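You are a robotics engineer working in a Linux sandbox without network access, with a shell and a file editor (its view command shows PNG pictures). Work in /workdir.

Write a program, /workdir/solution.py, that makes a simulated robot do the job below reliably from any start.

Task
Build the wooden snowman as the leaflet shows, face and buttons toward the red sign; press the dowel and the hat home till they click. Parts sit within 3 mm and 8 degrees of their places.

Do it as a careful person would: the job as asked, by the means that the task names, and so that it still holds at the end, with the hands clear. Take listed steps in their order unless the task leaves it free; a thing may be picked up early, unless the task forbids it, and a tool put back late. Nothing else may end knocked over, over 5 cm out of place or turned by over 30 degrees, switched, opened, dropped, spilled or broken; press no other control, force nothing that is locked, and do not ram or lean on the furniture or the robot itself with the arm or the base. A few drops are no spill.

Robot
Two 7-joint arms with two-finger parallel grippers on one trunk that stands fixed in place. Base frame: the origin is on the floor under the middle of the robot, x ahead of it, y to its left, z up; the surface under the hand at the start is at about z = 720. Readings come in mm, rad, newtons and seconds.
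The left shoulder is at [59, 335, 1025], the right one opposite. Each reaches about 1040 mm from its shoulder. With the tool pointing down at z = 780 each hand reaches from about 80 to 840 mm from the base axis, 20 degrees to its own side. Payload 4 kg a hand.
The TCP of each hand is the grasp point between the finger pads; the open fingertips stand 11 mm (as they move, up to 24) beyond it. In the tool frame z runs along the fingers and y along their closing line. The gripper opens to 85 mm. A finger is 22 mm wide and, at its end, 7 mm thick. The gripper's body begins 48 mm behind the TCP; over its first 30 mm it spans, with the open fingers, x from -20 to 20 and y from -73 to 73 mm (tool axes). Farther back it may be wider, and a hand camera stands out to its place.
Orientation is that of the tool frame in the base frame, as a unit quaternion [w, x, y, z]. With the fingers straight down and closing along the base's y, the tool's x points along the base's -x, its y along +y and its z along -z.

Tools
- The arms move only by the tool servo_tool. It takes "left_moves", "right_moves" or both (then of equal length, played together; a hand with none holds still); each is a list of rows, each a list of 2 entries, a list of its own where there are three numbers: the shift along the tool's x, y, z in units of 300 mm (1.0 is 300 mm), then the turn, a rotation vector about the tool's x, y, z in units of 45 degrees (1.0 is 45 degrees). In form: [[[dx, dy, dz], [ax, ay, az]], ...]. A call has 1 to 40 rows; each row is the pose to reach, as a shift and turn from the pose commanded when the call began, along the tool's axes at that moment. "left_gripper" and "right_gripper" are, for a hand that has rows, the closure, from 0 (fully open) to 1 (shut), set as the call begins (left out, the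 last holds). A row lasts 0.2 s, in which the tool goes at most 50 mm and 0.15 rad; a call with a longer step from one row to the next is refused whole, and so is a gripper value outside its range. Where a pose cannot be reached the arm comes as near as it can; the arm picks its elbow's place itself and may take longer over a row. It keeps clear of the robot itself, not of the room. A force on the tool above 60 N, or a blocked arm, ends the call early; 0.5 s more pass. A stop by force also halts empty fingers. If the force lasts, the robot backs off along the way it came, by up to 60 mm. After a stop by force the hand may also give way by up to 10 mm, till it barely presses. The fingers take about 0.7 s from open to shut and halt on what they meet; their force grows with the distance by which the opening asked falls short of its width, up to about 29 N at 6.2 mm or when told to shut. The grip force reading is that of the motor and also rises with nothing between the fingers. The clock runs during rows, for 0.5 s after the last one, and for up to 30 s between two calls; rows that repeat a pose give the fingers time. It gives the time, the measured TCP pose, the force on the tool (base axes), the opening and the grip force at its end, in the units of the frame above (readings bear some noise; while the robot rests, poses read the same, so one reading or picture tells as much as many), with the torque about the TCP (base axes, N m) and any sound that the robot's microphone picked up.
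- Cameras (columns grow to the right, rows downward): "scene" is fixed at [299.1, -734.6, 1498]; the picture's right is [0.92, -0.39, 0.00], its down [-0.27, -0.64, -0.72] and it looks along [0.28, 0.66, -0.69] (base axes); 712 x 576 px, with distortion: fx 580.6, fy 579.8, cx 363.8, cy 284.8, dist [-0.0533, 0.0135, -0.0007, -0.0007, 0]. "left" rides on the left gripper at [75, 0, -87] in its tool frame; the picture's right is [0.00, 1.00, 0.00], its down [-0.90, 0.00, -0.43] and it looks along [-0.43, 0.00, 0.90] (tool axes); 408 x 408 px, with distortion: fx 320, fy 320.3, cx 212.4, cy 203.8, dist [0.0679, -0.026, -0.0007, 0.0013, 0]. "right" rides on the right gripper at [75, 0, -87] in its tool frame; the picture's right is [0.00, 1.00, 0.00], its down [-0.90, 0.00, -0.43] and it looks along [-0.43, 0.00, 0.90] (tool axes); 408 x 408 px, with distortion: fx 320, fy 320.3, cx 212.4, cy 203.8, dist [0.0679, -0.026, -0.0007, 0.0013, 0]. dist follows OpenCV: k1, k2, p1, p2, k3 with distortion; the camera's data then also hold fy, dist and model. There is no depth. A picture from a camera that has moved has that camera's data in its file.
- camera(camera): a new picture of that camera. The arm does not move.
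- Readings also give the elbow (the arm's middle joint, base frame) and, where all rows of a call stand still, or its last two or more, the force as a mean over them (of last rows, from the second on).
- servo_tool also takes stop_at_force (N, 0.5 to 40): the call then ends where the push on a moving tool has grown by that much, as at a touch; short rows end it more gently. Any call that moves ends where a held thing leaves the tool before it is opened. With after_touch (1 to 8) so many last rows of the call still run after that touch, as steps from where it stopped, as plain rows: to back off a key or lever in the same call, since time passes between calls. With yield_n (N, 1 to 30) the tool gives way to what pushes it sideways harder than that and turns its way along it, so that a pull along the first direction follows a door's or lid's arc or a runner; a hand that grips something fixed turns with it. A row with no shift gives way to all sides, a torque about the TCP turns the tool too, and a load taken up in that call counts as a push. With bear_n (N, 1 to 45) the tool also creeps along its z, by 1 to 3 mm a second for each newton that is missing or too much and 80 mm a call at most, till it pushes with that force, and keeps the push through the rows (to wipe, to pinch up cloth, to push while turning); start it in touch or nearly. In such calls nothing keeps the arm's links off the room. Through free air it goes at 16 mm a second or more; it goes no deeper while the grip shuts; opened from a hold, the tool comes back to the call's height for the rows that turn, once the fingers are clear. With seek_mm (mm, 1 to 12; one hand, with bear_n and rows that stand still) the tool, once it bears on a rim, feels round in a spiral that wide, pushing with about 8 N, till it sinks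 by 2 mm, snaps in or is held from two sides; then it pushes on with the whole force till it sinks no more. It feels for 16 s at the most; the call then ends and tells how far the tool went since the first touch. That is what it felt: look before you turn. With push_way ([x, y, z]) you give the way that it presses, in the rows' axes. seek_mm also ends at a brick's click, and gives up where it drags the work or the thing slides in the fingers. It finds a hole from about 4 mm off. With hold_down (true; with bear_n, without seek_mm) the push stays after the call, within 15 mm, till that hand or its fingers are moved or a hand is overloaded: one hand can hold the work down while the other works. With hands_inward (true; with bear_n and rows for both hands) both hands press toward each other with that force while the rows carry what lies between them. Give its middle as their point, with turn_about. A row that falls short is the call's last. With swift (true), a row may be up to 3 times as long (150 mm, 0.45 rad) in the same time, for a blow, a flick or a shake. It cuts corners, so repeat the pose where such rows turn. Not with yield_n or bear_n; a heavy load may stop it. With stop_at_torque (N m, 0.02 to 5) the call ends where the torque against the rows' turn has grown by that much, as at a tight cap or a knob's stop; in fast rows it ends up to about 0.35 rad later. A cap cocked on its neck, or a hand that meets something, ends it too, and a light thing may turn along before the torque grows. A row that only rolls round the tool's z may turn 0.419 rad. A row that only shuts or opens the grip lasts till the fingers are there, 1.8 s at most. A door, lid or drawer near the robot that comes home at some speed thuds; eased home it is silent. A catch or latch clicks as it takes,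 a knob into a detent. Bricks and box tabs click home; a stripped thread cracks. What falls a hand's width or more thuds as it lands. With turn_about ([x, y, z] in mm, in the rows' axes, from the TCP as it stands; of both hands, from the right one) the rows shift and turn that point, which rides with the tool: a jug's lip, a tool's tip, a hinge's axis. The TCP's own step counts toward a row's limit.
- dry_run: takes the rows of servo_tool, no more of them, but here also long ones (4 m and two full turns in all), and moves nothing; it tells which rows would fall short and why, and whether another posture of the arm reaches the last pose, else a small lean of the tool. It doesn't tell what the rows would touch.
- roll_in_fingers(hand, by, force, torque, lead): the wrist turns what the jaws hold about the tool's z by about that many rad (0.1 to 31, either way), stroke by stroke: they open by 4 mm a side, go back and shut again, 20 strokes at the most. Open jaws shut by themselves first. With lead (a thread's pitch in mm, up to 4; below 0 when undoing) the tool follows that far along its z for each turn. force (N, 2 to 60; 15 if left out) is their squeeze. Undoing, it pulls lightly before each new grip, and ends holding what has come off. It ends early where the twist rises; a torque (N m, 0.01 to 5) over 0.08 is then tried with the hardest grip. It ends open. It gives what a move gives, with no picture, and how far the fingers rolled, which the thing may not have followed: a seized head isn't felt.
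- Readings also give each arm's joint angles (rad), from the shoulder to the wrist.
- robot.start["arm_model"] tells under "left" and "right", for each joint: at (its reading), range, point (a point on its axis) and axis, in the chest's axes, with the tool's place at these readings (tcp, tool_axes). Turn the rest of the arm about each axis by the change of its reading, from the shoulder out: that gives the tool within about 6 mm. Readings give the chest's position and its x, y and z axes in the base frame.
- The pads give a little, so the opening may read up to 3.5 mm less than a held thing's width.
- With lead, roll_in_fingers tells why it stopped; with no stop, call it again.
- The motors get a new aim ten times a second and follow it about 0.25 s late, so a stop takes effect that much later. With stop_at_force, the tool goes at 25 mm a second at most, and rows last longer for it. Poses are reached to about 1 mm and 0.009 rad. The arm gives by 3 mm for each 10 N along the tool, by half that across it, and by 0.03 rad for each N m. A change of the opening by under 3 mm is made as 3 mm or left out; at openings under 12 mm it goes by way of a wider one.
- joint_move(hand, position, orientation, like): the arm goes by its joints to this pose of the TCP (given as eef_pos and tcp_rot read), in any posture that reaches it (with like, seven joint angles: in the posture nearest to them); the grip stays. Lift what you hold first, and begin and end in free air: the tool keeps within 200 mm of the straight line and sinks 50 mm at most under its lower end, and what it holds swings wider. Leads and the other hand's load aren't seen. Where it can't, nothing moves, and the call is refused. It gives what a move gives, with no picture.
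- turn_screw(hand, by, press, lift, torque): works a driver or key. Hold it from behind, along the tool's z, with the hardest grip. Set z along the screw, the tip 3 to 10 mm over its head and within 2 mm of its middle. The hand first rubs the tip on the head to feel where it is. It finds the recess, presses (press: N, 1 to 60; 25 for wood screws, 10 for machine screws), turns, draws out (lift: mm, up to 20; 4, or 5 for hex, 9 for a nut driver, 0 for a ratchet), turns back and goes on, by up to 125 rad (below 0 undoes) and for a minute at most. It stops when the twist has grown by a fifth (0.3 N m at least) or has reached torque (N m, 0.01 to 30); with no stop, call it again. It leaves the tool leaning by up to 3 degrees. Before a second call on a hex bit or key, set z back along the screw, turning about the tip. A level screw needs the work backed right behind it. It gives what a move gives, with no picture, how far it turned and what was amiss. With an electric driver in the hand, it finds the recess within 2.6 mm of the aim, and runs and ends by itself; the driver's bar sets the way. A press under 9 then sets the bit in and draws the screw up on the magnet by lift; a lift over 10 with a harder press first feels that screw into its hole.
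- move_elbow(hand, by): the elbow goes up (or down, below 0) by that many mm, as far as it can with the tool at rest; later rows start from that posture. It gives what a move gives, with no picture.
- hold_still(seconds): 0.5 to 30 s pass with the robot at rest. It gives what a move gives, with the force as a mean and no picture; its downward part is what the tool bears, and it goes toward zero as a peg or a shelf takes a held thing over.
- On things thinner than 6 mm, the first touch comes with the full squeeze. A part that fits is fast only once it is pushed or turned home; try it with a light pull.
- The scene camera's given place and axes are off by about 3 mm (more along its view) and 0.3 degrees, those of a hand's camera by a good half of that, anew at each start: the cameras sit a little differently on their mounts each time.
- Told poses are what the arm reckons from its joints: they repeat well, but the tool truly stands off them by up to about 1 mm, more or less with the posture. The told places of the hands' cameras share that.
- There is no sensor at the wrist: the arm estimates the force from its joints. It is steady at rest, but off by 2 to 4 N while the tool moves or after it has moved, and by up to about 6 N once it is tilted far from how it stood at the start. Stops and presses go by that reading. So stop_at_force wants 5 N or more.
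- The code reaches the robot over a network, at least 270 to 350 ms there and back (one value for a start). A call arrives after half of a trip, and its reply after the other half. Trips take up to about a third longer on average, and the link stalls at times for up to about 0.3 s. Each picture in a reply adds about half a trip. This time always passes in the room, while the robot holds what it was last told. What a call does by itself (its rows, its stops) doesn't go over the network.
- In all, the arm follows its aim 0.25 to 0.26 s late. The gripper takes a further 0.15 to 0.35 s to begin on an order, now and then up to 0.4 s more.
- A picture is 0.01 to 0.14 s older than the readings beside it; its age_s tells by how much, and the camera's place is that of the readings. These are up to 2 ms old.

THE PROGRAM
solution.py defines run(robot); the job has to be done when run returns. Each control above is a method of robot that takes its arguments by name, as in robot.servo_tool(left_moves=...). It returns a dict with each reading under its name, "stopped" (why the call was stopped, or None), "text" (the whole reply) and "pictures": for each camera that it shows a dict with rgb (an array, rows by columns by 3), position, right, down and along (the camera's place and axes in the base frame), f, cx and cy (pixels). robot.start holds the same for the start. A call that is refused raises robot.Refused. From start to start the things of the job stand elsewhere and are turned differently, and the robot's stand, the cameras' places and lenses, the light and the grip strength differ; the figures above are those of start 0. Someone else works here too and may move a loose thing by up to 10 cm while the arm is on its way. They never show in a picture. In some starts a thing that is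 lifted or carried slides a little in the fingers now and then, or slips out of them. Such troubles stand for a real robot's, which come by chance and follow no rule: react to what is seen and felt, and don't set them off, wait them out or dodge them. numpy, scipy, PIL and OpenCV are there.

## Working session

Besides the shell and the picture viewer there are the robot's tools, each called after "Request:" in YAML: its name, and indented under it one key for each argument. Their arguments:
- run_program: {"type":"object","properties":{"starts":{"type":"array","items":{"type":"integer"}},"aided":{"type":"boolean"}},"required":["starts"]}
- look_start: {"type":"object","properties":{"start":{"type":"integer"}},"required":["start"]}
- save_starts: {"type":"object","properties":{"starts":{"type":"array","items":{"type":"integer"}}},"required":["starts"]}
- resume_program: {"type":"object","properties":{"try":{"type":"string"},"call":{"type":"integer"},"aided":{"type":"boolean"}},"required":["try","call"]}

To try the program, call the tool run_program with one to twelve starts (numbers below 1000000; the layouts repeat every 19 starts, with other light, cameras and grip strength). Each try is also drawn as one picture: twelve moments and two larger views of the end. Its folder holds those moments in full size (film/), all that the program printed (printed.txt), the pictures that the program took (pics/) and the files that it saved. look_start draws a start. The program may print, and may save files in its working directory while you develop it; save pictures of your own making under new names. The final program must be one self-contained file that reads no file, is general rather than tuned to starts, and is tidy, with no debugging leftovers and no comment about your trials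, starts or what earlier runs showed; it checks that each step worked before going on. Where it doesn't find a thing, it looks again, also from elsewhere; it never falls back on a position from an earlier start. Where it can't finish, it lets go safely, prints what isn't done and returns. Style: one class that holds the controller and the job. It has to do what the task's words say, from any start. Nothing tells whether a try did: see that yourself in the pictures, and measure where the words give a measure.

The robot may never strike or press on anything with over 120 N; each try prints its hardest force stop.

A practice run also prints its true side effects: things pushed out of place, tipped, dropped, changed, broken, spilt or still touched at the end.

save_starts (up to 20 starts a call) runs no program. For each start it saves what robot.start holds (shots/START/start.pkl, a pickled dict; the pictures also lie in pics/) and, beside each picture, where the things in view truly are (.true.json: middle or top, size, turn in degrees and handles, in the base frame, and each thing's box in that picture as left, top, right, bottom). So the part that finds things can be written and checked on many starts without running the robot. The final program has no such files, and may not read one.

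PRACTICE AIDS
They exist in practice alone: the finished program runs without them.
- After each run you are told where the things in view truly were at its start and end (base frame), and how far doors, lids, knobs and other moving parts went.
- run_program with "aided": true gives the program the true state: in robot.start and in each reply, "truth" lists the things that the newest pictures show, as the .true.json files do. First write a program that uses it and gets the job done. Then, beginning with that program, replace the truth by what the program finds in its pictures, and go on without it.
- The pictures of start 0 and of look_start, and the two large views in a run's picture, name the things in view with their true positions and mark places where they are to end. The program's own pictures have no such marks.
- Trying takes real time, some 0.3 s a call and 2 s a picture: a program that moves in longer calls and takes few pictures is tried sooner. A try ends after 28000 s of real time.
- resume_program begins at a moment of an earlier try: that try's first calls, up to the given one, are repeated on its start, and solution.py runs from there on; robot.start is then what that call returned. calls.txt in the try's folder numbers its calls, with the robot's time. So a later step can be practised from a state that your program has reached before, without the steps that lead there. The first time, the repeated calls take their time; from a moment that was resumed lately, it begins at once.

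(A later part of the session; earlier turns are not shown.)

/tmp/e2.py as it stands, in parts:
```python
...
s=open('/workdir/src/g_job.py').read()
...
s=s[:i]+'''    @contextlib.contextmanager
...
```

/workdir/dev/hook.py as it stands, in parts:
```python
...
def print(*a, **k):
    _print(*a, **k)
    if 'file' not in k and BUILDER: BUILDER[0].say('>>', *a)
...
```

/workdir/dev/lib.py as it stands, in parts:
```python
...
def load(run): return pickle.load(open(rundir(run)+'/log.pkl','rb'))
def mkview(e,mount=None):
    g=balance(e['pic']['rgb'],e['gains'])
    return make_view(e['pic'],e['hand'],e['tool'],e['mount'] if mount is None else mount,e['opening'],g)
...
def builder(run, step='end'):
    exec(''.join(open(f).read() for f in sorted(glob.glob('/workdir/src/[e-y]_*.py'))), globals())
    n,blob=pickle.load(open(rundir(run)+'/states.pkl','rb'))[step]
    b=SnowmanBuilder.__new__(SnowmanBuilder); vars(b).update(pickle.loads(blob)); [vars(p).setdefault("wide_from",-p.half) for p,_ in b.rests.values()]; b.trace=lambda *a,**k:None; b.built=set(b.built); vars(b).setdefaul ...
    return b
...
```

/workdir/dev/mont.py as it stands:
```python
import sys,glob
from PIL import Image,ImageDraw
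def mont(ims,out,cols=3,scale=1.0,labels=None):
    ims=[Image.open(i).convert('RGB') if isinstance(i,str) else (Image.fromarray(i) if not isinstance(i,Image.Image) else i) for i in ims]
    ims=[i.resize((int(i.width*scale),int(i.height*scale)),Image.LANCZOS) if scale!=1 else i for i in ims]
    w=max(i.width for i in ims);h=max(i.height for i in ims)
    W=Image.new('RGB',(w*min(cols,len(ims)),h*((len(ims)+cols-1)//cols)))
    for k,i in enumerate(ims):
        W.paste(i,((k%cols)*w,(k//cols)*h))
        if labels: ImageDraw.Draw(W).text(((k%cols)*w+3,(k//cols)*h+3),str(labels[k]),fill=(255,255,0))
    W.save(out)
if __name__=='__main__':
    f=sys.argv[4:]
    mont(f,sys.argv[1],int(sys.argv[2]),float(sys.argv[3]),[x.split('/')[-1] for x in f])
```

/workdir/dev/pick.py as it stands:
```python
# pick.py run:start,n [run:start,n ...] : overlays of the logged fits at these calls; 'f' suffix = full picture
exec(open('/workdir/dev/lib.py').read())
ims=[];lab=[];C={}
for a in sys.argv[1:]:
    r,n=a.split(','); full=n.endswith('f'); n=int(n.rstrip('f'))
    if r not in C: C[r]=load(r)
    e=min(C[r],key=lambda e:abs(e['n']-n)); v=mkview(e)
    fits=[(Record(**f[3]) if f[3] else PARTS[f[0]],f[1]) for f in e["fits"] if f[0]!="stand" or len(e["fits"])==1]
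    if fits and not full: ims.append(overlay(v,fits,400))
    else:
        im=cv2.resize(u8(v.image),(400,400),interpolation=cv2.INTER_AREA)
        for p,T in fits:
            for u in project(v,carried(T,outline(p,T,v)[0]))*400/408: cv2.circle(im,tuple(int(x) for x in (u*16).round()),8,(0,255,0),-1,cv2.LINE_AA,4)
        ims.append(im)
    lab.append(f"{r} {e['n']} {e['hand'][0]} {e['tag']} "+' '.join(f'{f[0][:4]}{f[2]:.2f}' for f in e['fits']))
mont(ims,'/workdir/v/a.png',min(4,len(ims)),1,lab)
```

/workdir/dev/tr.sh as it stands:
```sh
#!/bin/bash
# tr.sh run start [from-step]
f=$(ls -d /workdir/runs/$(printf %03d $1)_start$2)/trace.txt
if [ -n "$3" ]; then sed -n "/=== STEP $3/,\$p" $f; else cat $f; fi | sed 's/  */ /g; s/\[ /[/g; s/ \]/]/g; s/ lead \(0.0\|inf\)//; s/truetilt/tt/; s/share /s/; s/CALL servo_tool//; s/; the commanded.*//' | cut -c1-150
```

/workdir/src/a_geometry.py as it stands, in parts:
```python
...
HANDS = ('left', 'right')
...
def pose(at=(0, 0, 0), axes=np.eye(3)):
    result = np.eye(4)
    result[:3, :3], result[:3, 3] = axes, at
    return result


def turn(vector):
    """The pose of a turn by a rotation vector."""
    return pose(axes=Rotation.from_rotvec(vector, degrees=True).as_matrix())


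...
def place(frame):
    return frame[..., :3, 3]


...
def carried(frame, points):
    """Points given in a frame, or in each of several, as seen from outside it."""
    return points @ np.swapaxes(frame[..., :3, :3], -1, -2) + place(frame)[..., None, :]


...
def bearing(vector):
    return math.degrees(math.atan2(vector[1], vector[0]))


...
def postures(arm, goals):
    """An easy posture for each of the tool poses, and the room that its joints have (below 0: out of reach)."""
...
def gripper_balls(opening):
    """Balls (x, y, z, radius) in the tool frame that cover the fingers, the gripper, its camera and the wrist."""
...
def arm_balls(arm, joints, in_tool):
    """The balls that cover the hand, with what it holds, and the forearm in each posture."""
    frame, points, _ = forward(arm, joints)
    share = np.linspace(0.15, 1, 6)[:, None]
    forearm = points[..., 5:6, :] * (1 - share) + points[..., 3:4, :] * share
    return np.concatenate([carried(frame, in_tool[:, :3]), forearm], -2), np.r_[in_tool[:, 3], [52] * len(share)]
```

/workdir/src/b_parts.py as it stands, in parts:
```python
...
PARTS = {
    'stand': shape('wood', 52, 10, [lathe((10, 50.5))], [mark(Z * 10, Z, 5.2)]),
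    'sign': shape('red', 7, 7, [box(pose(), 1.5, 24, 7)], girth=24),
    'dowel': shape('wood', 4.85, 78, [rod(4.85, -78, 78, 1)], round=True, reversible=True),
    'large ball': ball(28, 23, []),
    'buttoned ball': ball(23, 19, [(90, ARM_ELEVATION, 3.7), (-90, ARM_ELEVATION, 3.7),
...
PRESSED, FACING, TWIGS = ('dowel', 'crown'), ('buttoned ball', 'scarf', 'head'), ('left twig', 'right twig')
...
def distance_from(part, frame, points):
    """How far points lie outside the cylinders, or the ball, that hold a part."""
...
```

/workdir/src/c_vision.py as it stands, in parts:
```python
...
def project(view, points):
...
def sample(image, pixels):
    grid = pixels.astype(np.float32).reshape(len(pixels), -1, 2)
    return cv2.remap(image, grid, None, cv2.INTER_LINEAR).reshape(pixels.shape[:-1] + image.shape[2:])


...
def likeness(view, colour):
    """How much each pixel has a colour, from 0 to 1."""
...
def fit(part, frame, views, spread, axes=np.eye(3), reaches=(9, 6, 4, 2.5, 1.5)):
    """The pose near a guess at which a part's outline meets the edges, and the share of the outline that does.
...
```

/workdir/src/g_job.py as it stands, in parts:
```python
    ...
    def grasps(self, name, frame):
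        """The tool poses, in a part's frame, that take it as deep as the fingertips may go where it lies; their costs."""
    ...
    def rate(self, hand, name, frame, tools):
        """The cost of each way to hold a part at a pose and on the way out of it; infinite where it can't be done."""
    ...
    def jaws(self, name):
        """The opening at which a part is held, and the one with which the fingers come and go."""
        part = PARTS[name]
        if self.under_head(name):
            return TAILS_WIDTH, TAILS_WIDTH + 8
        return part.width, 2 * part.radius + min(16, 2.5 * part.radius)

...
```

```bash
cd /workdir; for s in 39 40 41 42 43 44 45 46 47 48 50; do echo "== $s $(dev/tr.sh 46 $s 'left twig' | grep -E 'pushed (left|right) twig' | awk '{printf "%s:%s ", substr($4,1,1), $7}')"; done;  for s in 26 27 28 29 31 33 35 37 25; do echo "== $s $(dev/tr.sh 42 $s 'left twig' 2>/dev/null | grep -E 'pushed (left|right) twig' | awk '{printf "%s:%s ", substr($4,1,1), $7}')"; done; dev/tr.sh 46 45 "left twig" | head -80
```

```text
== 39 l:-6.4 l:-15.3 r:-6.2 r:-16.0 
== 40 l:-6.2 l:-14.9 r:-6.9 r:-15.2 
== 41 l:-6.7 l:-15.5 r:-6.1 r:-14.7 
== 42 l:-6.6 l:-15.0 r:-6.3 r:-14.9 
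== 43 l:-6.6 l:-15.5 r:-6.3 r:-15.7 
== 44 l:-6.6 l:-14.7 r:-6.2 r:-15.6 
== 45 l:-8.3 l:-15.5 r:-1.7 r:-2.3 r:-2.3 r:-1.6 r:-2.2 r:-6.3 r:-15.6 
== 46 l:-6.4 l:-14.5 r:-6.6 r:-15.9 
== 47 l:-6.4 l:-14.7 r:-5.9 r:-6.1 
== 48 l:-6.1 l:-15.3 r:-6.5 r:-15.8 
== 50 l:-7.3 l:-14.5 r:-6.4 r:-15.8 
== 26 l:-7.2 l:-15.2 r:-6.4 r:-14.9 
== 27 
== 28 
== 29 
== 31 l:-6.4 l:-14.0 r:-6.4 r:-16.2 
== 33 l:-6.9 l:-14.7 r:-6.3 r:-15.6 
== 35 l:-7.4 l:-15.2 r:-7.8 r:-13.9 
== 37 
== 25 l:-6.7 l:-15.1 r:-7.1 r:-15.7 
[543 1113s] === STEP left twig
[546 1118s] inspect left twig l 1 [515.1 347.7 742.3] az -132.3 tilt 89.8 s0.93 err [0.1 0.7 0.3] yaw -0.1 tt 0
[548 1123s] inspect left twig l 2 [515.5 347.3 741.] az -8.7 tilt 89.9 s0.84 err [0.5 0.3 -1.] yaw -0.1 tt 0
[548 1123s] PLAN left twig left cost 26 pick az -90 tilt 62 camaz -90 put az -90 tilt 37 camaz -90 [596. 22. 828.] yaw -90 grip [-8. 0. 22.8]
[554 1146s] take left twig l 1 [515.5 347.5 742.] az -90.0 tilt 90.0 s0.83 err [0.5 0.5 -0.] yaw 0.0 tt 0
[561 1159s] see_load left twig l 1 [607.5 44.7 838.8] az -90.2 tilt 65.0 s0.85 err [0.5 -0.3 0.8] yaw 0.0 tt 25
[561 1159s] see_host stand l 1 [595.6 -14.8 736.] az 179.6 tilt 0.0 s0.94 err [0.6 0.2 0.] yaw -0.4 tt 0
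[561 1159s] see_host buttoned ball l 1 [595.4 -14.7 811.] az 172.5 tilt 0.4 s0.98 err [0.4 -0.7 0.] yaw 0.5 tt 0
[566 1171s] see_load left twig r 1 [603.3 46.7 838.3] az -96.5 tilt 64.7 s0.99 err [0.3 0.7 -0.7] yaw 0.2 tt 25
[566 1171s] watch buttoned ball r 1 [595.4 -14.5 810.] az 172.5 tilt 0.4 s0.89 err [0.4 -0.5 -1.] yaw 0.5 tt 0
[578 1190s] pushed crown short 1.8 clicks 2
[586 1201s] pushed left twig short -8.3 clicks 2
[593 1209s] pushed left twig short -15.5 clicks 2
[603 1226s] inspect left twig l 1 [599.6 20.9 827.1] az -97.0 tilt 65.6 s0.96 err [-0.4 -0.1 0.1] yaw 0.5 tt 24
[610 1249s] inspect left twig l 2 [600.1 21.1 827.3] az -97.0 tilt 65.6 s0.94 err [0.1 0.1 0.3] yaw 0.4 tt 24
[610 1249s] === DONE left twig
[610 1249s] === STEP right twig
[612 1252s] inspect right twig r 1 [524.4 -348.3 741.9] az 162.1 tilt 89.9 s0.77 err [-0.6 -1.3 -0.1] yaw -0.3 tt 0
[614 1257s] inspect right twig r 2 [524.4 -348.3 741.8] az -132.4 tilt 90.1 s0.82 err [-0.6 -1.3 -0.2] yaw -0.2 tt 0
[614 1257s] PLAN right twig right cost 24 pick az 90 tilt 62 camaz 90 put az 83 tilt 37 camaz 82 [590. -51. 828.] yaw 82 grip [-8. 0. 22.8]
[620 1282s] take right twig r 1 [524.4 -347.9 742.] az -90.2 tilt 90.0 s0.92 err [-0.6 -0.9 -0.] yaw -0.2 tt 0
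[627 1294s] see_load right twig r 1 [599.7 -73.4 838.6] az 81.5 tilt 65.3 s1.00 err [-0.3 -1.4 0.6] yaw 0.0 tt 25
[627 1294s] see_host stand r 1 [595.5 -15.3 736.] az 179.7 tilt 0.0 s0.96 err [0.5 -0.3 0.] yaw -0.3 tt 0
[627 1294s] see_host buttoned ball r 1 [594.9 -15.5 811.] az 171.6 tilt 0.5 s0.96 err [-0.1 -0.5 0.] yaw -0.4 tt 0
[632 1310s] see_load right twig l 1 [585.6 -74.8 840.4] az 80.9 tilt 64.9 s0.92 err [-0.4 -0.8 0.4] yaw -0.0 tt 25
[632 1310s] watch buttoned ball l 1 [594.9 -15.6 810.8] az 171.6 tilt 0.4 s0.94 err [-0.1 -0.6 -0.2] yaw -0.4 tt 0
[644 1332s] pushed crown short 2.0 clicks 2
[651 1340s] pushed right twig short -1.7 clicks 2
[658 1349s] pushed right twig short -2.3 clicks 2
[665 1358s] pushed right twig short -2.3 clicks 2
[671 1365s] pushed right twig short -1.6 clicks 2
[678 1374s] pushed right twig short -2.2 clicks 2
[681 1379s] >> right twig: the right twig does not go in
[683 1381s] see_load right twig r 1 [499.1 -179.6 754.2] az -170.9 tilt 90.0 s0.72 err [-0.9 -0.6 1.2] yaw -0.4 tt 0
[695 1398s] inspect right twig r 1 [500.3 -181.3 730.9] az 72.0 tilt 88.4 s0.82 err [-0.7 -2.3 1.9] yaw -0.1 tt 0
[697 1404s] inspect right twig r 2 [500.3 -180.5 729.3] az -12.6 tilt 90.2 s0.82 err [-0.7 -1.5 0.3] yaw -0.2 tt 0
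[697 1404s] === STEP buttoned ball
[700 1414s] inspect buttoned ball r 1 [594.8 -13.5 811.] az 167.2 tilt 0.1 s0.91 lead 2.2 err [-0.2 -0.5 -0.] yaw 0.2 tt 0
[703 1423s] inspect buttoned ball r 2 [594.9 -13.6 810.7] az 167.0 tilt 0.4 s0.93 lead 2.8 err [-0.1 -0.6 -0.3] yaw 0.0 tt 0
[703 1423s] PLAN buttoned ball right cost 30 pick az 62 tilt 75 camaz 62 put az 75 tilt 75 camaz 75 [595. -15. 811.] yaw 180 grip [0. -0. 10.]
[709 1440s] take buttoned ball r 1 [594.8 -13.2 811.] az 167.2 tilt 0.0 s0.93 err [-0.2 -0.2 0.] yaw 0.2 tt 0
[721 1463s] inspect buttoned ball r 1 [595.2 -14. 810.4] az 178.5 tilt 0.2 s0.90 lead 2.0 err [0.2 0. -0.6] yaw -0.5 tt 0
[725 1474s] inspect buttoned ball r 2 [595. -13.9 810.9] az 178.9 tilt 1.0 s0.90 lead 3.0 err [0. 0.1 -0.1] yaw -0.1 tt 0
[725 1474s] === DONE buttoned ball
[729 1482s] inspect right twig r 1 [499.9 -180.7 730.] az -8.0 tilt 90.1 s0.85 err [-1.1 -1.7 1.] yaw -0.2 tt 0
[731 1486s] inspect right twig r 2 [500.1 -180.5 729.5] az -18.4 tilt 90.2 s0.87 err [-0.9 -1.5 0.5] yaw -0.2 tt 0
[731 1486s] PLAN right twig right cost 31 pick az 90 tilt 57 camaz 90 put az 89 tilt 32 camaz 89 [594. -50. 828.] yaw 89 grip [-7.6 0. 24.3]
[734 1496s] take right twig r 1 [500.3 -180.2 729.3] az -90.1 tilt 90.0 s0.88 err [-0.7 -1.2 0.3] yaw -0.1 tt 0
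[741 1507s] see_load right twig r 1 [581.3 -73. 837.9] az 89.7 tilt 65.1 s1.00 err [-0.7 -1. -0.1] yaw 0.2 tt 25
[741 1507s] see_host stand r 1 [595. -14.1 736.] az 180.0 tilt 0.0 s1.00 err [0. -1.1 -0.] yaw -0.0 tt 0
[741 1507s] see_host buttoned ball r 1 [594.9 -14. 811.] az 178.6 tilt 0.5 s0.98 err [-0.1 0. 0.] yaw -0.4 tt 0
[747 1524s] see_load right twig l 1 [593.2 -74.1 840.8] az 89.5 tilt 64.9 s0.97 err [0.2 -1.1 0.8] yaw -0.3 tt 25
[747 1524s] watch buttoned ball l 1 [594.9 -14.2 811.6] az 178.6 tilt 0.7 s0.95 err [-0.1 -0.2 0.6] yaw -0.4 tt 0
[760 1549s] pushed crown short 2.4 clicks 2
[766 1556s] pushed right twig short -6.3 clicks 2
[773 1565s] pushed right twig short -15.6 clicks 2
[783 1589s] inspect right twig r 1 [593.7 -50.9 827.] az 76.3 tilt 65.6 s0.81 err [0.7 -1.9 -1.] yaw 0.5 tt 25
[787 1606s] inspect right twig r 2 [591.8 -50.5 827.8] az 86.9 tilt 65.8 s0.86 err [-1.2 -1.5 -0.2] yaw 1.9 tt 25
[791 1621s] pushed twigs short -1.7 clicks 2
[797 1638s] inspect right twig r 1 [593.1 -52.2 828.] az 74.6 tilt 64.1 s0.78 err [-0.9 -1.2 0.] yaw -4.3 tt 24
[801 1652s] inspect right twig r 2 [591.9 -52. 828.6] az 88.1 tilt 66.8 s0.81 err [-2.1 -1. 0.6] yaw 5.0 tt 24
[801 1652s] === DONE right twig
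[801 1652s] === STEP buttoned ball
[805 1667s] inspect buttoned ball r 1 [594.7 -14. 811.3] az 176.8 tilt 0.1 s0.82 lead 2.2 err [-1.3 -0. 0.3] yaw -0.2 tt 0
[808 1675s] inspect buttoned ball r 2 [595.4 -14.1 810.8] az 176.7 tilt 0.2 s0.86 lead 3.8 err [-0.6 -0.1 -0.2] yaw -0.3 tt 0
[808 1675s] PLAN buttoned ball left cost 56 pick az -108 tilt 90 camaz -23 put az -105 tilt 90 camaz -54 [595. -14. 811.] yaw -180 grip [0. 0. 10.]
[812 1685s] take buttoned ball l 1 [595.4 -13.8 811.] az 176.7 tilt 0.0 s0.92 err [-0.6 0.2 -0.] yaw -0.3 tt 0
[824 1708s] inspect buttoned ball r 1 [595.6 -15.1 810.8] az 179.7 tilt 0.2 s0.94 lead 2.3 err [-0.4 -0.1 -0.2] yaw -0.3 tt 0
[827 1719s] inspect buttoned ball r 2 [595.8 -15. 810.8] az 179.9 tilt 0.2 s0.95 lead 2.7 err [-0.2 -0. -0.2] yaw -0.1 tt 0
[827 1719s] === DONE buttoned ball
[827 1719s] === STEP scarf
[829 1722s] inspect scarf r 1 [596.3 -15.7 833.8] az -177.6 tilt 0.8 s0.96 err [-3.7 -3.7 -0.2] yaw 2.4 tt 0
[831 1731s] inspect scarf r 2 [595.8 -15. 832.7] az -178.0 tilt 1.8 s0.84 err [-4.2 -3. -1.3] yaw 2.0 tt 0
[831 1731s] === DONE scarf
[831 1731s] === STEP head
[833 1738s] inspect head r 1 [595.9 -14.4 853.5] az -178.5 tilt 1.0 s0.81 lead 1.6 err [-0.1 -0.4 -0.5] yaw -1.5 tt 0
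[835 1743s] inspect head r 2 [595.8 -14.5 853.4] az -178.2 tilt 1.2 s0.87 lead 1.5 err [-0.2 -0.5 -0.6] yaw -1.2 tt 0
[835 1743s] === DONE head
[835 1743s] === STEP crown
[837 1747s] inspect crown r 1 [595.2 -13.3 887.8] az 90.6 tilt 2.4 s0.91 err [-0.8 0.7 -0.2] yaw -169.4 tt 0
```

```bash
cd /workdir; python dev/pick.py 46:47,548 46:47,556 46:47,562 46:47,597f 46:47,599f 46:47,649 46:47,651 46:47,681 46:47,683 46:47,655 46:47,657 46:47,613f; ls runs/046_start47/film
```

```text
00_0s.png
01_67s.png
02_106s.png
03_181s.png
04_257s.png
05_401s.png
06_558s.png
07_811s.png
08_950s.png
09_1174s.png
10_1378s.png
11_1646s.png
```

View /workdir/v/a.png

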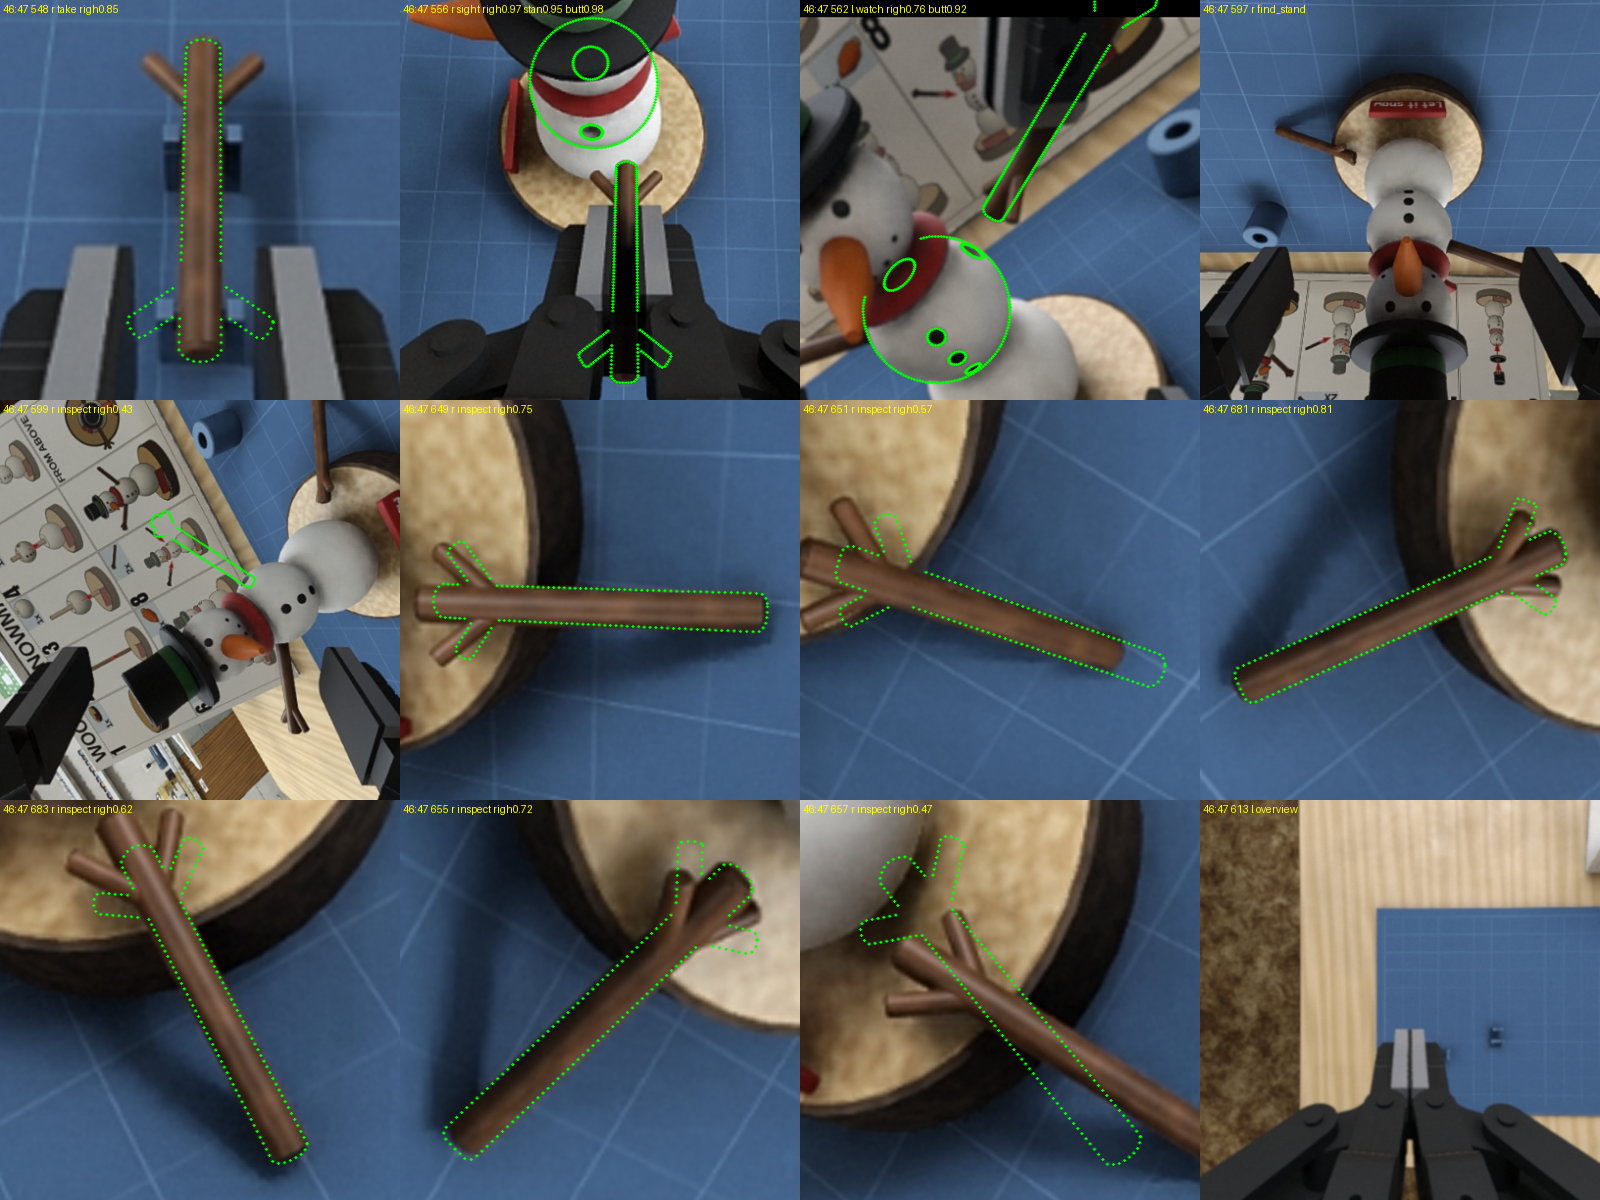

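```bash
cd /workdir; grep -H -E "slipped" runs/0[34]*/trace.txt | sed 's/runs.//; s/.trace.txt//' | cut -c1-120; ls -d runs/0[34]* | sed 's/runs.//' | cut -c1-3 | sort | uniq -c | tr '\n' ' '
```

```text
039_start19:[100 205s] >> large ball: the large ball slipped out of the fingers
039_start19:[271 600s] >> head: the head slipped out of the fingers
039_start19:[588 1260s] >> right twig: the right twig slipped out of the fingers
041_start35:[342 722s] >> nose: the nose slipped out of the fingers
042_start29:[141 296s] >> buttoned ball: the buttoned ball slipped out of the fingers
046_start45:[253 525s] >> head: the head slipped out of the fingers
046_start45:[448 906s] >> nose: the nose slipped out of the fingers
046_start49:[40 97s] >> dowel: the dowel slipped out of the fingers
      1 030       1 031       1 032       1 033       1 034       1 035       1 036       1 037       1 038       6 039       1 040      12 041      12 042       1 043       1 044       1 045      12 046 
```

```bash
cd /workdir; cat > dev/t_twig.py <<'E'
exec(open('/workdir/dev/lib.py').read())
part=PARTS['left twig']
def fork(frame,views):
    pts=np.concatenate([s.mean(0)+np.outer(np.linspace(0,0.35,4),s[-48:].mean(0)-s[:48].mean(0)) for s in part.solids[1:]])
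    return sum(sample(likeness(v,'brown')*v.free,project(v,carried(frame,pts))).mean() for v in views)/len(views)
for d in sorted(glob.glob('/workdir/runs/04[26]_*')):
    L=load(d)
    for i,e in enumerate(L):
        if e['tag']=='inspect' and e['fits'] and e['fits'][0][0] in TWIGS and L[i-1]['tag']=='inspect' and L[i-1]['fits'][0][0]==e['fits'][0][0] and e['fits'][0][1][2,3]<760 and e['fits'][0][2]>0.65:
            V=[mkview(L[i-1]),mkview(e)]; T=e['fits'][0][1]; R=T@turn(X*180)
            a=fit(part,T,V,[3,3,4,6,6,8]); b=fit(part,R,V,[3,3,4,6,6,8])
            print(d[-11:],e['n'],f"{e['fits'][0][2]:.2f} refit {a[1]:.2f} rev {b[1]:.2f}  fork {fork(a[0],V):.2f} {fork(b[0],V):.2f}", place(T).round())
E
python dev/t_twig.py
```

```text
042_start22 448 0.87 refit 0.87 rev 0.70  fork 1.00 0.00 [565. 247. 742.]
042_start22 505 0.85 refit 0.84 rev 0.72  fork 1.00 0.00 [ 575. -448.  743.]
042_start24 402 0.88 refit 0.88 rev 0.75  fork 1.00 0.00 [515. 297. 741.]
042_start24 459 0.83 refit 0.82 rev 0.74  fork 1.00 0.00 [ 525. -398.  742.]
042_start25 505 0.92 refit 0.92 rev 0.75  fork 1.00 0.00 [515. 397. 742.]
042_start25 588 0.88 refit 0.87 rev 0.75  fork 1.00 0.00 [ 525. -298.  741.]
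042_start25 624 0.87 refit 0.87 rev 0.71  fork 0.99 0.00 [501. 180. 729.]
042_start25 651 0.85 refit 0.86 rev 0.74  fork 1.00 0.00 [501. 181. 729.]
042_start25 673 0.83 refit 0.83 rev 0.75  fork 0.99 0.00 [ 500. -240.  729.]
042_start26 415 0.82 refit 0.82 rev 0.68  fork 1.00 0.00 [516. 347. 744.]
042_start26 464 0.83 refit 0.84 rev 0.74  fork 0.98 0.00 [ 525. -348.  741.]
042_start27 434 0.71 refit 0.77 rev 0.75  fork 0.00 0.00 [516. 302. 740.]
042_start27 463 0.77 refit 0.75 rev 0.75  fork 0.00 0.00 [517. 300. 739.]
042_start27 479 0.75 refit 0.74 rev 0.76  fork 0.00 0.02 [517. 300. 740.]
042_start27 509 0.75 refit 0.77 rev 0.68  fork 1.00 0.00 [506.  84. 730.]
042_start27 536 0.88 refit 0.88 rev 0.72  fork 1.00 0.00 [500.  80. 729.]
042_start27 562 0.85 refit 0.86 rev 0.71  fork 1.00 0.00 [500.  79. 729.]
042_start27 588 0.87 refit 0.87 rev 0.72  fork 1.00 0.00 [500.  80. 729.]
042_start31 426 0.89 refit 0.89 rev 0.73  fork 1.00 0.00 [515. 247. 741.]
042_start31 478 0.94 refit 0.94 rev 0.76  fork 1.00 0.00 [ 525. -448.  742.]
042_start33 408 0.92 refit 0.92 rev 0.77  fork 1.00 0.00 [565. 298. 742.]
042_start33 464 0.84 refit 0.84 rev 0.69  fork 0.98 0.00 [ 575. -397.  742.]
042_start34 475 0.88 refit 0.88 rev 0.72  fork 1.00 0.00 [515. 347. 742.]
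042_start34 527 0.84 refit 0.85 rev 0.74  fork 0.97 0.00 [ 525. -348.  742.]
042_start35 455 0.93 refit 0.93 rev 0.77  fork 1.00 0.00 [515. 247. 742.]
042_start35 510 0.90 refit 0.90 rev 0.76  fork 0.97 0.00 [ 525. -448.  741.]
042_start37 530 0.91 refit 0.92 rev 0.76  fork 1.00 0.00 [565. 248. 742.]
042_start37 565 0.87 refit 0.89 rev 0.78  fork 1.00 0.01 [655. -57. 745.]
042_start37 571 0.85 refit 0.86 rev 0.82  fork 1.00 0.05 [654. -57. 745.]
042_start37 579 0.88 refit 0.89 rev 0.79  fork 1.00 0.02 [655. -57. 744.]
042_start38 407 0.86 refit 0.85 rev 0.71  fork 1.00 0.00 [515. 297. 742.]
042_start38 441 0.76 refit 0.76 rev 0.64  fork 1.00 0.00 [500.  80. 730.]
042_start38 469 0.76 refit 0.76 rev 0.65  fork 1.00 0.00 [500.  81. 729.]
042_start38 497 0.78 refit 0.78 rev 0.66  fork 1.00 0.00 [500.  81. 729.]
042_start38 524 0.77 refit 0.77 rev 0.65  fork 1.00 0.00 [500.  80. 729.]
042_start38 552 0.80 refit 0.80 rev 0.67  fork 1.00 0.00 [500.  80. 731.]
042_start38 580 0.83 refit 0.83 rev 0.69  fork 1.00 0.00 [500.  80. 730.]
046_start39 413 0.85 refit 0.84 rev 0.73  fork 1.00 0.00 [516. 298. 743.]
046_start39 471 0.88 refit 0.88 rev 0.80  fork 0.99 0.00 [ 524. -398.  742.]
046_start40 437 0.81 refit 0.81 rev 0.71  fork 1.00 0.00 [515. 298. 741.]
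046_start40 495 0.80 refit 0.81 rev 0.70  fork 1.00 0.00 [ 524. -398.  741.]
046_start41 476 0.85 refit 0.84 rev 0.69  fork 1.00 0.00 [565. 247. 741.]
046_start41 536 0.84 refit 0.84 rev 0.72  fork 1.00 0.00 [ 575. -448.  742.]
046_start42 461 0.92 refit 0.92 rev 0.79  fork 1.00 0.00 [566. 247. 742.]
046_start42 519 0.89 refit 0.89 rev 0.74  fork 0.95 0.00 [ 574. -449.  742.]
046_start43 476 0.83 refit 0.82 rev 0.72  fork 1.00 0.00 [514. 299. 741.]
046_start43 536 0.86 refit 0.85 rev 0.79  fork 0.98 0.00 [ 525. -397.  741.]
046_start44 462 0.87 refit 0.86 rev 0.70  fork 1.00 0.00 [514. 399. 741.]
046_start44 518 0.78 refit 0.79 rev 0.77  fork 0.98 0.00 [ 525. -297.  743.]
046_start45 548 0.84 refit 0.84 rev 0.73  fork 1.00 0.00 [516. 347. 741.]
046_start45 614 0.82 refit 0.82 rev 0.69  fork 1.00 0.00 [ 524. -348.  742.]
046_start45 697 0.82 refit 0.81 rev 0.70  fork 0.99 0.00 [ 500. -180.  729.]
046_start45 731 0.87 refit 0.88 rev 0.71  fork 1.00 0.00 [ 500. -181.  730.]
046_start46 473 0.83 refit 0.84 rev 0.79  fork 0.76 0.00 [515. 297. 742.]
046_start46 529 0.87 refit 0.87 rev 0.79  fork 1.00 0.00 [ 524. -397.  741.]
046_start47 486 0.76 refit 0.76 rev 0.73  fork 1.00 0.00 [515. 298. 741.]
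046_start47 545 0.80 refit 0.77 rev 0.80  fork 0.00 0.98 [ 525. -397.  743.]
046_start48 440 0.87 refit 0.87 rev 0.75  fork 1.00 0.00 [566. 297. 741.]
046_start48 497 0.82 refit 0.82 rev 0.79  fork 0.98 0.00 [ 575. -397.  743.]
046_start50 431 0.86 refit 0.86 rev 0.71  fork 1.00 0.00 [515. 248. 742.]
046_start50 489 0.80 refit 0.80 rev 0.68  fork 0.98 0.00 [ 525. -448.  741.]
```

```bash
cd /workdir; cat > dev/t_scarf.py <<'E'
exec(open('/workdir/dev/lib.py').read())
b=builder('46:49','end')
print({n:place(f).round() for n,f in b.where.items()}); print({n:place(f).round() for n,(p,f) in b.rests.items()})
T=b.where['scarf']; print(bearing(T[:3,0]), T[2,2])
tools,costs=b.grasps('scarf',T); print(len(tools))
for h in HANDS:
    r=b.rate(h,'scarf',T,tools); print(h,np.isfinite(r).sum())
at=T@tools
j,room=postures(b.arms['left'],at)
for k in range(0,len(at)):
    if at[k,2,2]<-0.999:
        pts,rad=arm_balls(b.arms['left'],j[k],gripper_balls(b.jaws('scarf')[1]))
        things={**{n:(PARTS[n],f) for n,f in b.where.items()},**b.rests}
        g={n:round(float((distance_from(p,f,pts)-rad).min()),1) for n,(p,f) in things.items() if n!='scarf'}
        print(round(bearing(at[k,:3,0])),room[k].round(2),{n:v for n,v in g.items() if v<5})
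E
python dev/t_scarf.py; python dev/pick.py 46:49,210f 46:49,212f 46:49,219f
```

```text
{'stand': array([596., -65., 736.]), 'sign': array([552., -65., 753.]), 'brim': array([ 654., -285.,  738.]), 'head': array([369., 157., 742.]), 'scarf': array([474., 294., 730.]), 'crown': array([ 593., -369.,  739.]), 'nose': array([535., 206., 742.]), 'left twig': array([515., 299., 742.]), 'right twig': array([ 526., -397.,  742.]), 'dowel': array([595., -65., 810.]), 'large ball': array([595., -65., 769.]), 'buttoned ball': array([595., -64., 811.])}
{'dowel rest': array([ 665., -182.,  741.]), 'brim rest': array([ 655., -280.,  730.]), 'nose rest': array([537., 205., 734.]), 'left twig rest': array([515., 295., 734.]), 'right twig rest': array([ 527., -395.,  734.])}
34.05813641729255 0.9999999999999999
112
left 0
right 0
-141 0.58 {'left twig': 1.2, 'left twig rest': -3.5}
39 0.58 {'left twig': 1.2, 'left twig rest': -3.5}
-131 0.58 {'left twig': -1.9, 'left twig rest': -3.5}
49 0.58 {'left twig': -1.9, 'left twig rest': -3.5}
-121 0.58 {'left twig': -0.4, 'left twig rest': -3.5}
59 0.58 {'left twig': -0.4, 'left twig rest': -3.5}
-111 0.58 {'left twig': -1.7, 'left twig rest': -3.5}
69 0.58 {'left twig': -1.7, 'left twig rest': -3.5}
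-101 0.58 {'left twig': -2.7, 'left twig rest': -3.5}
79 0.58 {'left twig': -2.7, 'left twig rest': -3.5}
-91 0.58 {'left twig': 1.3, 'left twig rest': -3.5}
89 0.57 {'left twig': 1.3, 'left twig rest': -3.5}
-81 0.58 {'left twig': 2.3, 'left twig rest': -3.5}
99 0.4 {'left twig': 2.3, 'left twig rest': -3.5}
39 0.58 {'left twig': 1.2, 'left twig rest': -3.5}
-141 0.58 {'left twig': 1.2, 'left twig rest': -3.5}
49 0.58 {'left twig': -1.9, 'left twig rest': -3.5}
-131 0.58 {'left twig': -1.9, 'left twig rest': -3.5}
59 0.58 {'left twig': -0.4, 'left twig rest': -3.5}
-121 0.58 {'left twig': -0.4, 'left twig rest': -3.5}
69 0.58 {'left twig': -1.7, 'left twig rest': -3.5}
-111 0.58 {'left twig': -1.7, 'left twig rest': -3.5}
79 0.58 {'left twig': -2.7, 'left twig rest': -3.5}
-101 0.58 {'left twig': -2.7, 'left twig rest': -3.5}
89 0.57 {'left twig': 1.3, 'left twig rest': -3.5}
-91 0.58 {'left twig': 1.3, 'left twig rest': -3.5}
99 0.4 {'left twig': 2.3, 'left twig rest': -3.5}
-81 0.58 {'left twig': 2.3, 'left twig rest': -3.5}
```

View /workdir/v/a.png

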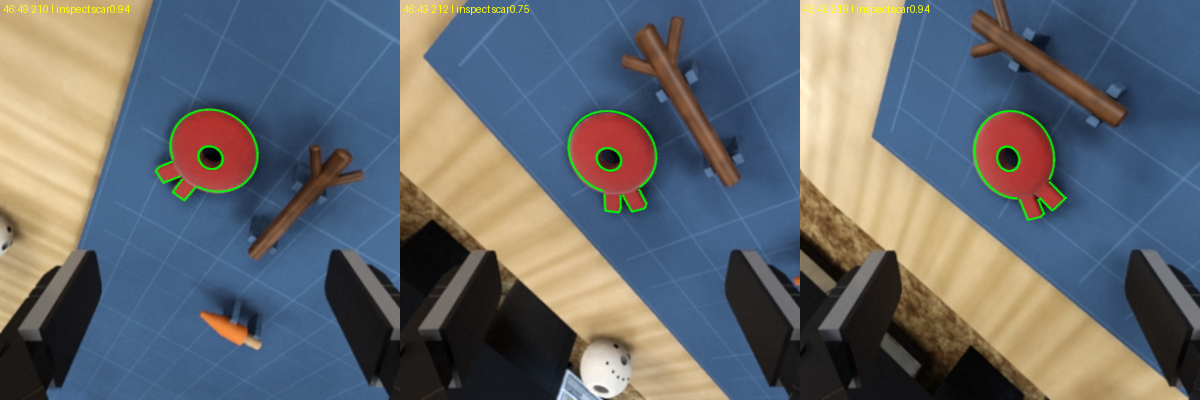

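```bash
cd /workdir; dev/tr.sh 46 46 "left twig" | head -8;  python dev/pick.py 46:46,453 46:46,455 46:46,459 46:46,461 46:46,471 46:46,473 46:47,484 46:47,486 46:47,543 46:47,545 46:44,516 46:44,518
```

```text
[450 881s] === STEP left twig
[453 886s] inspect left twig l 1 [498.1 476.7 743.1] az 8.8 tilt 94.8 s0.68 err [-16.9 179.7 1.1] yaw -88.7 tt 60
[455 890s] inspect left twig l 2 [498.2 488.3 717.4] az 6.2 tilt 88.4 s0.62 err [-16.8 191.3 -24.6] yaw 89.4 tt 60
[459 900s] inspect left twig r 1 [596.4 -23.7 825.2] az -95.2 tilt 63.8 s0.41 err [81.4 -320.7 83.2] yaw -4.3 tt 60
[461 906s] inspect left twig r 2 [592.3 -24.9 828.2] az -104.7 tilt 64.7 s0.44 err [77.3 -321.9 86.2] yaw -4.9 tt 60
[471 929s] inspect left twig l 1 [514.7 297.6 741.3] az 82.3 tilt 92.5 s0.85 err [-0.3 0.6 -0.7] yaw 1.6 tt 60
[473 933s] inspect left twig l 2 [515.2 297.3 741.8] az -17.8 tilt 89.2 s0.83 err [0.2 0.3 -0.2] yaw -0.2 tt 60
[473 933s] PLAN left twig left cost 23 pick az -89 tilt 62 camaz -89 put az -91 tilt 37 camaz -91 [597. -26. 828.] yaw -91 grip [-8. 0. 22.8]
```

View /workdir/v/a.png

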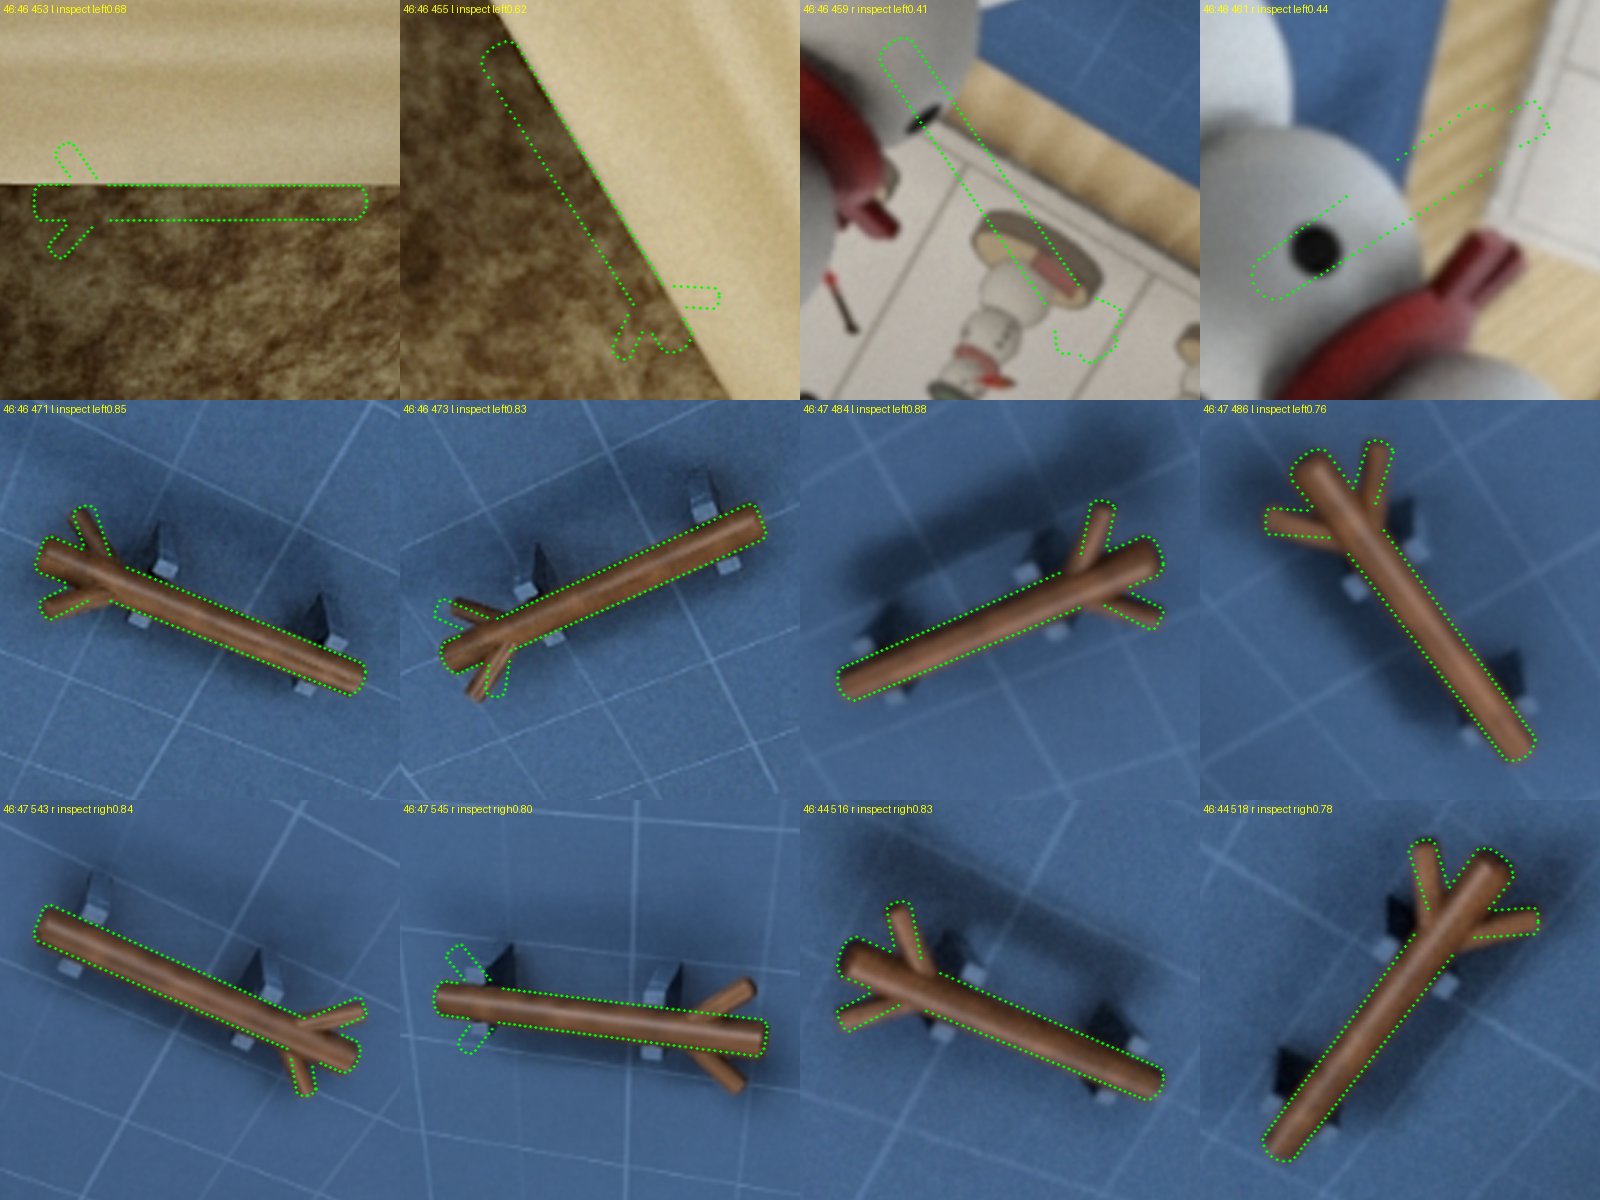

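```bash
cd /workdir; cat > dev/twigs.py <<'E'
exec(open('/workdir/dev/lib.py').read())
for run in sys.argv[1:]:
    L=load(run); last={}; out=[]
    for e in L:
        for t in e['truth'] or []:
            if t['name']=='twig arm':
                k=t['centre'][1]>e['where'].get('stand',pose((0,-60,0)))[1,3]
                v=(t['tilt'],t['centre'][2]//30)
                if k not in last or abs(v[0]-last[k][0])>2 or v[1]!=last[k][1]: out.append(f"{e['n']}{'L' if k else 'R'}:t{t['tilt']}z{t['centre'][2]:.0f}"); last[k]=v
    print(run,' '.join(out))
print([t for t in L[-1]['truth'] if t['name'] in('twig arm','carrot nose')])
E
python dev/twigs.py 46:39 46:40 46:41 46:42 46:43 46:44 46:45 46:46 46:48 46:50; ls /workdir/start0/pics /workdir/shots | head -30
```

```text
46:39 3L:t0z742 3R:t0z742 424L:t25z838 481R:t25z838
46:40 3L:t0z742 3R:t0z742 448L:t25z838 505R:t25z838
46:41 3L:t0z742 3R:t0z742 488L:t25z839 493L:t25z840 525L:t24z828 546R:t25z838
46:42 3L:t0z742 3R:t0z742 472L:t25z838 529R:t25z839
46:43 3L:t0z742 3R:t0z742 489L:t25z839 494L:t25z840 528L:t24z828 546R:t25z838
46:44 4L:t0z742 4R:t0z742 474L:t25z839 533R:t24z838 538R:t25z840 573R:t24z827
46:45 4L:t0z742 4R:t0z742 561L:t25z838 627R:t25z838 632R:t25z840 683R:t0z753 693R:t0z729 741R:t25z838 747R:t25z840 781R:t25z828
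46:46 3L:t0z742 3R:t0z742 194L:t59z743 484L:t64z838 541R:t25z838 547R:t25z840 577R:t25z828
46:48 3L:t0z742 3R:t0z742 451L:t25z839 456L:t25z840 488L:t25z828 507R:t25z839 513R:t25z840 547R:t24z827
46:50 3L:t0z742 3R:t0z742 442L:t25z839 447L:t26z840 481L:t24z827 499R:t24z838
[{'name': 'carrot nose', 'centre': [567.0, -115.0, 854.0], 'size': [40.0, 11.0, 11.0], 'yaw': -180.0, 'tilt': 60, 'foot_top_z': [847.0, 862.0]}, {'name': 'twig arm', 'centre': [594.0, -78.0, 828.0], 'size': [64.0, 23.0, 7.0], 'yaw': 90.0, 'tilt': 25, 'foot_top_z': [811.0, 844.0]}, {'name': 'twig arm', 'centre': [594.0, -152.0, 828.0], 'size': [64.0, 23.0, 7.0], 'yaw': -91.0, 'tilt': 24, 'foot_top_z': [811.0, 844.0]}]
/workdir/shots:
0
1
10
100
101
102
103
104
105
106
107
108
109
11
110
111
112
113
114
115
116
117
118
119
12
13
14
15
16
```

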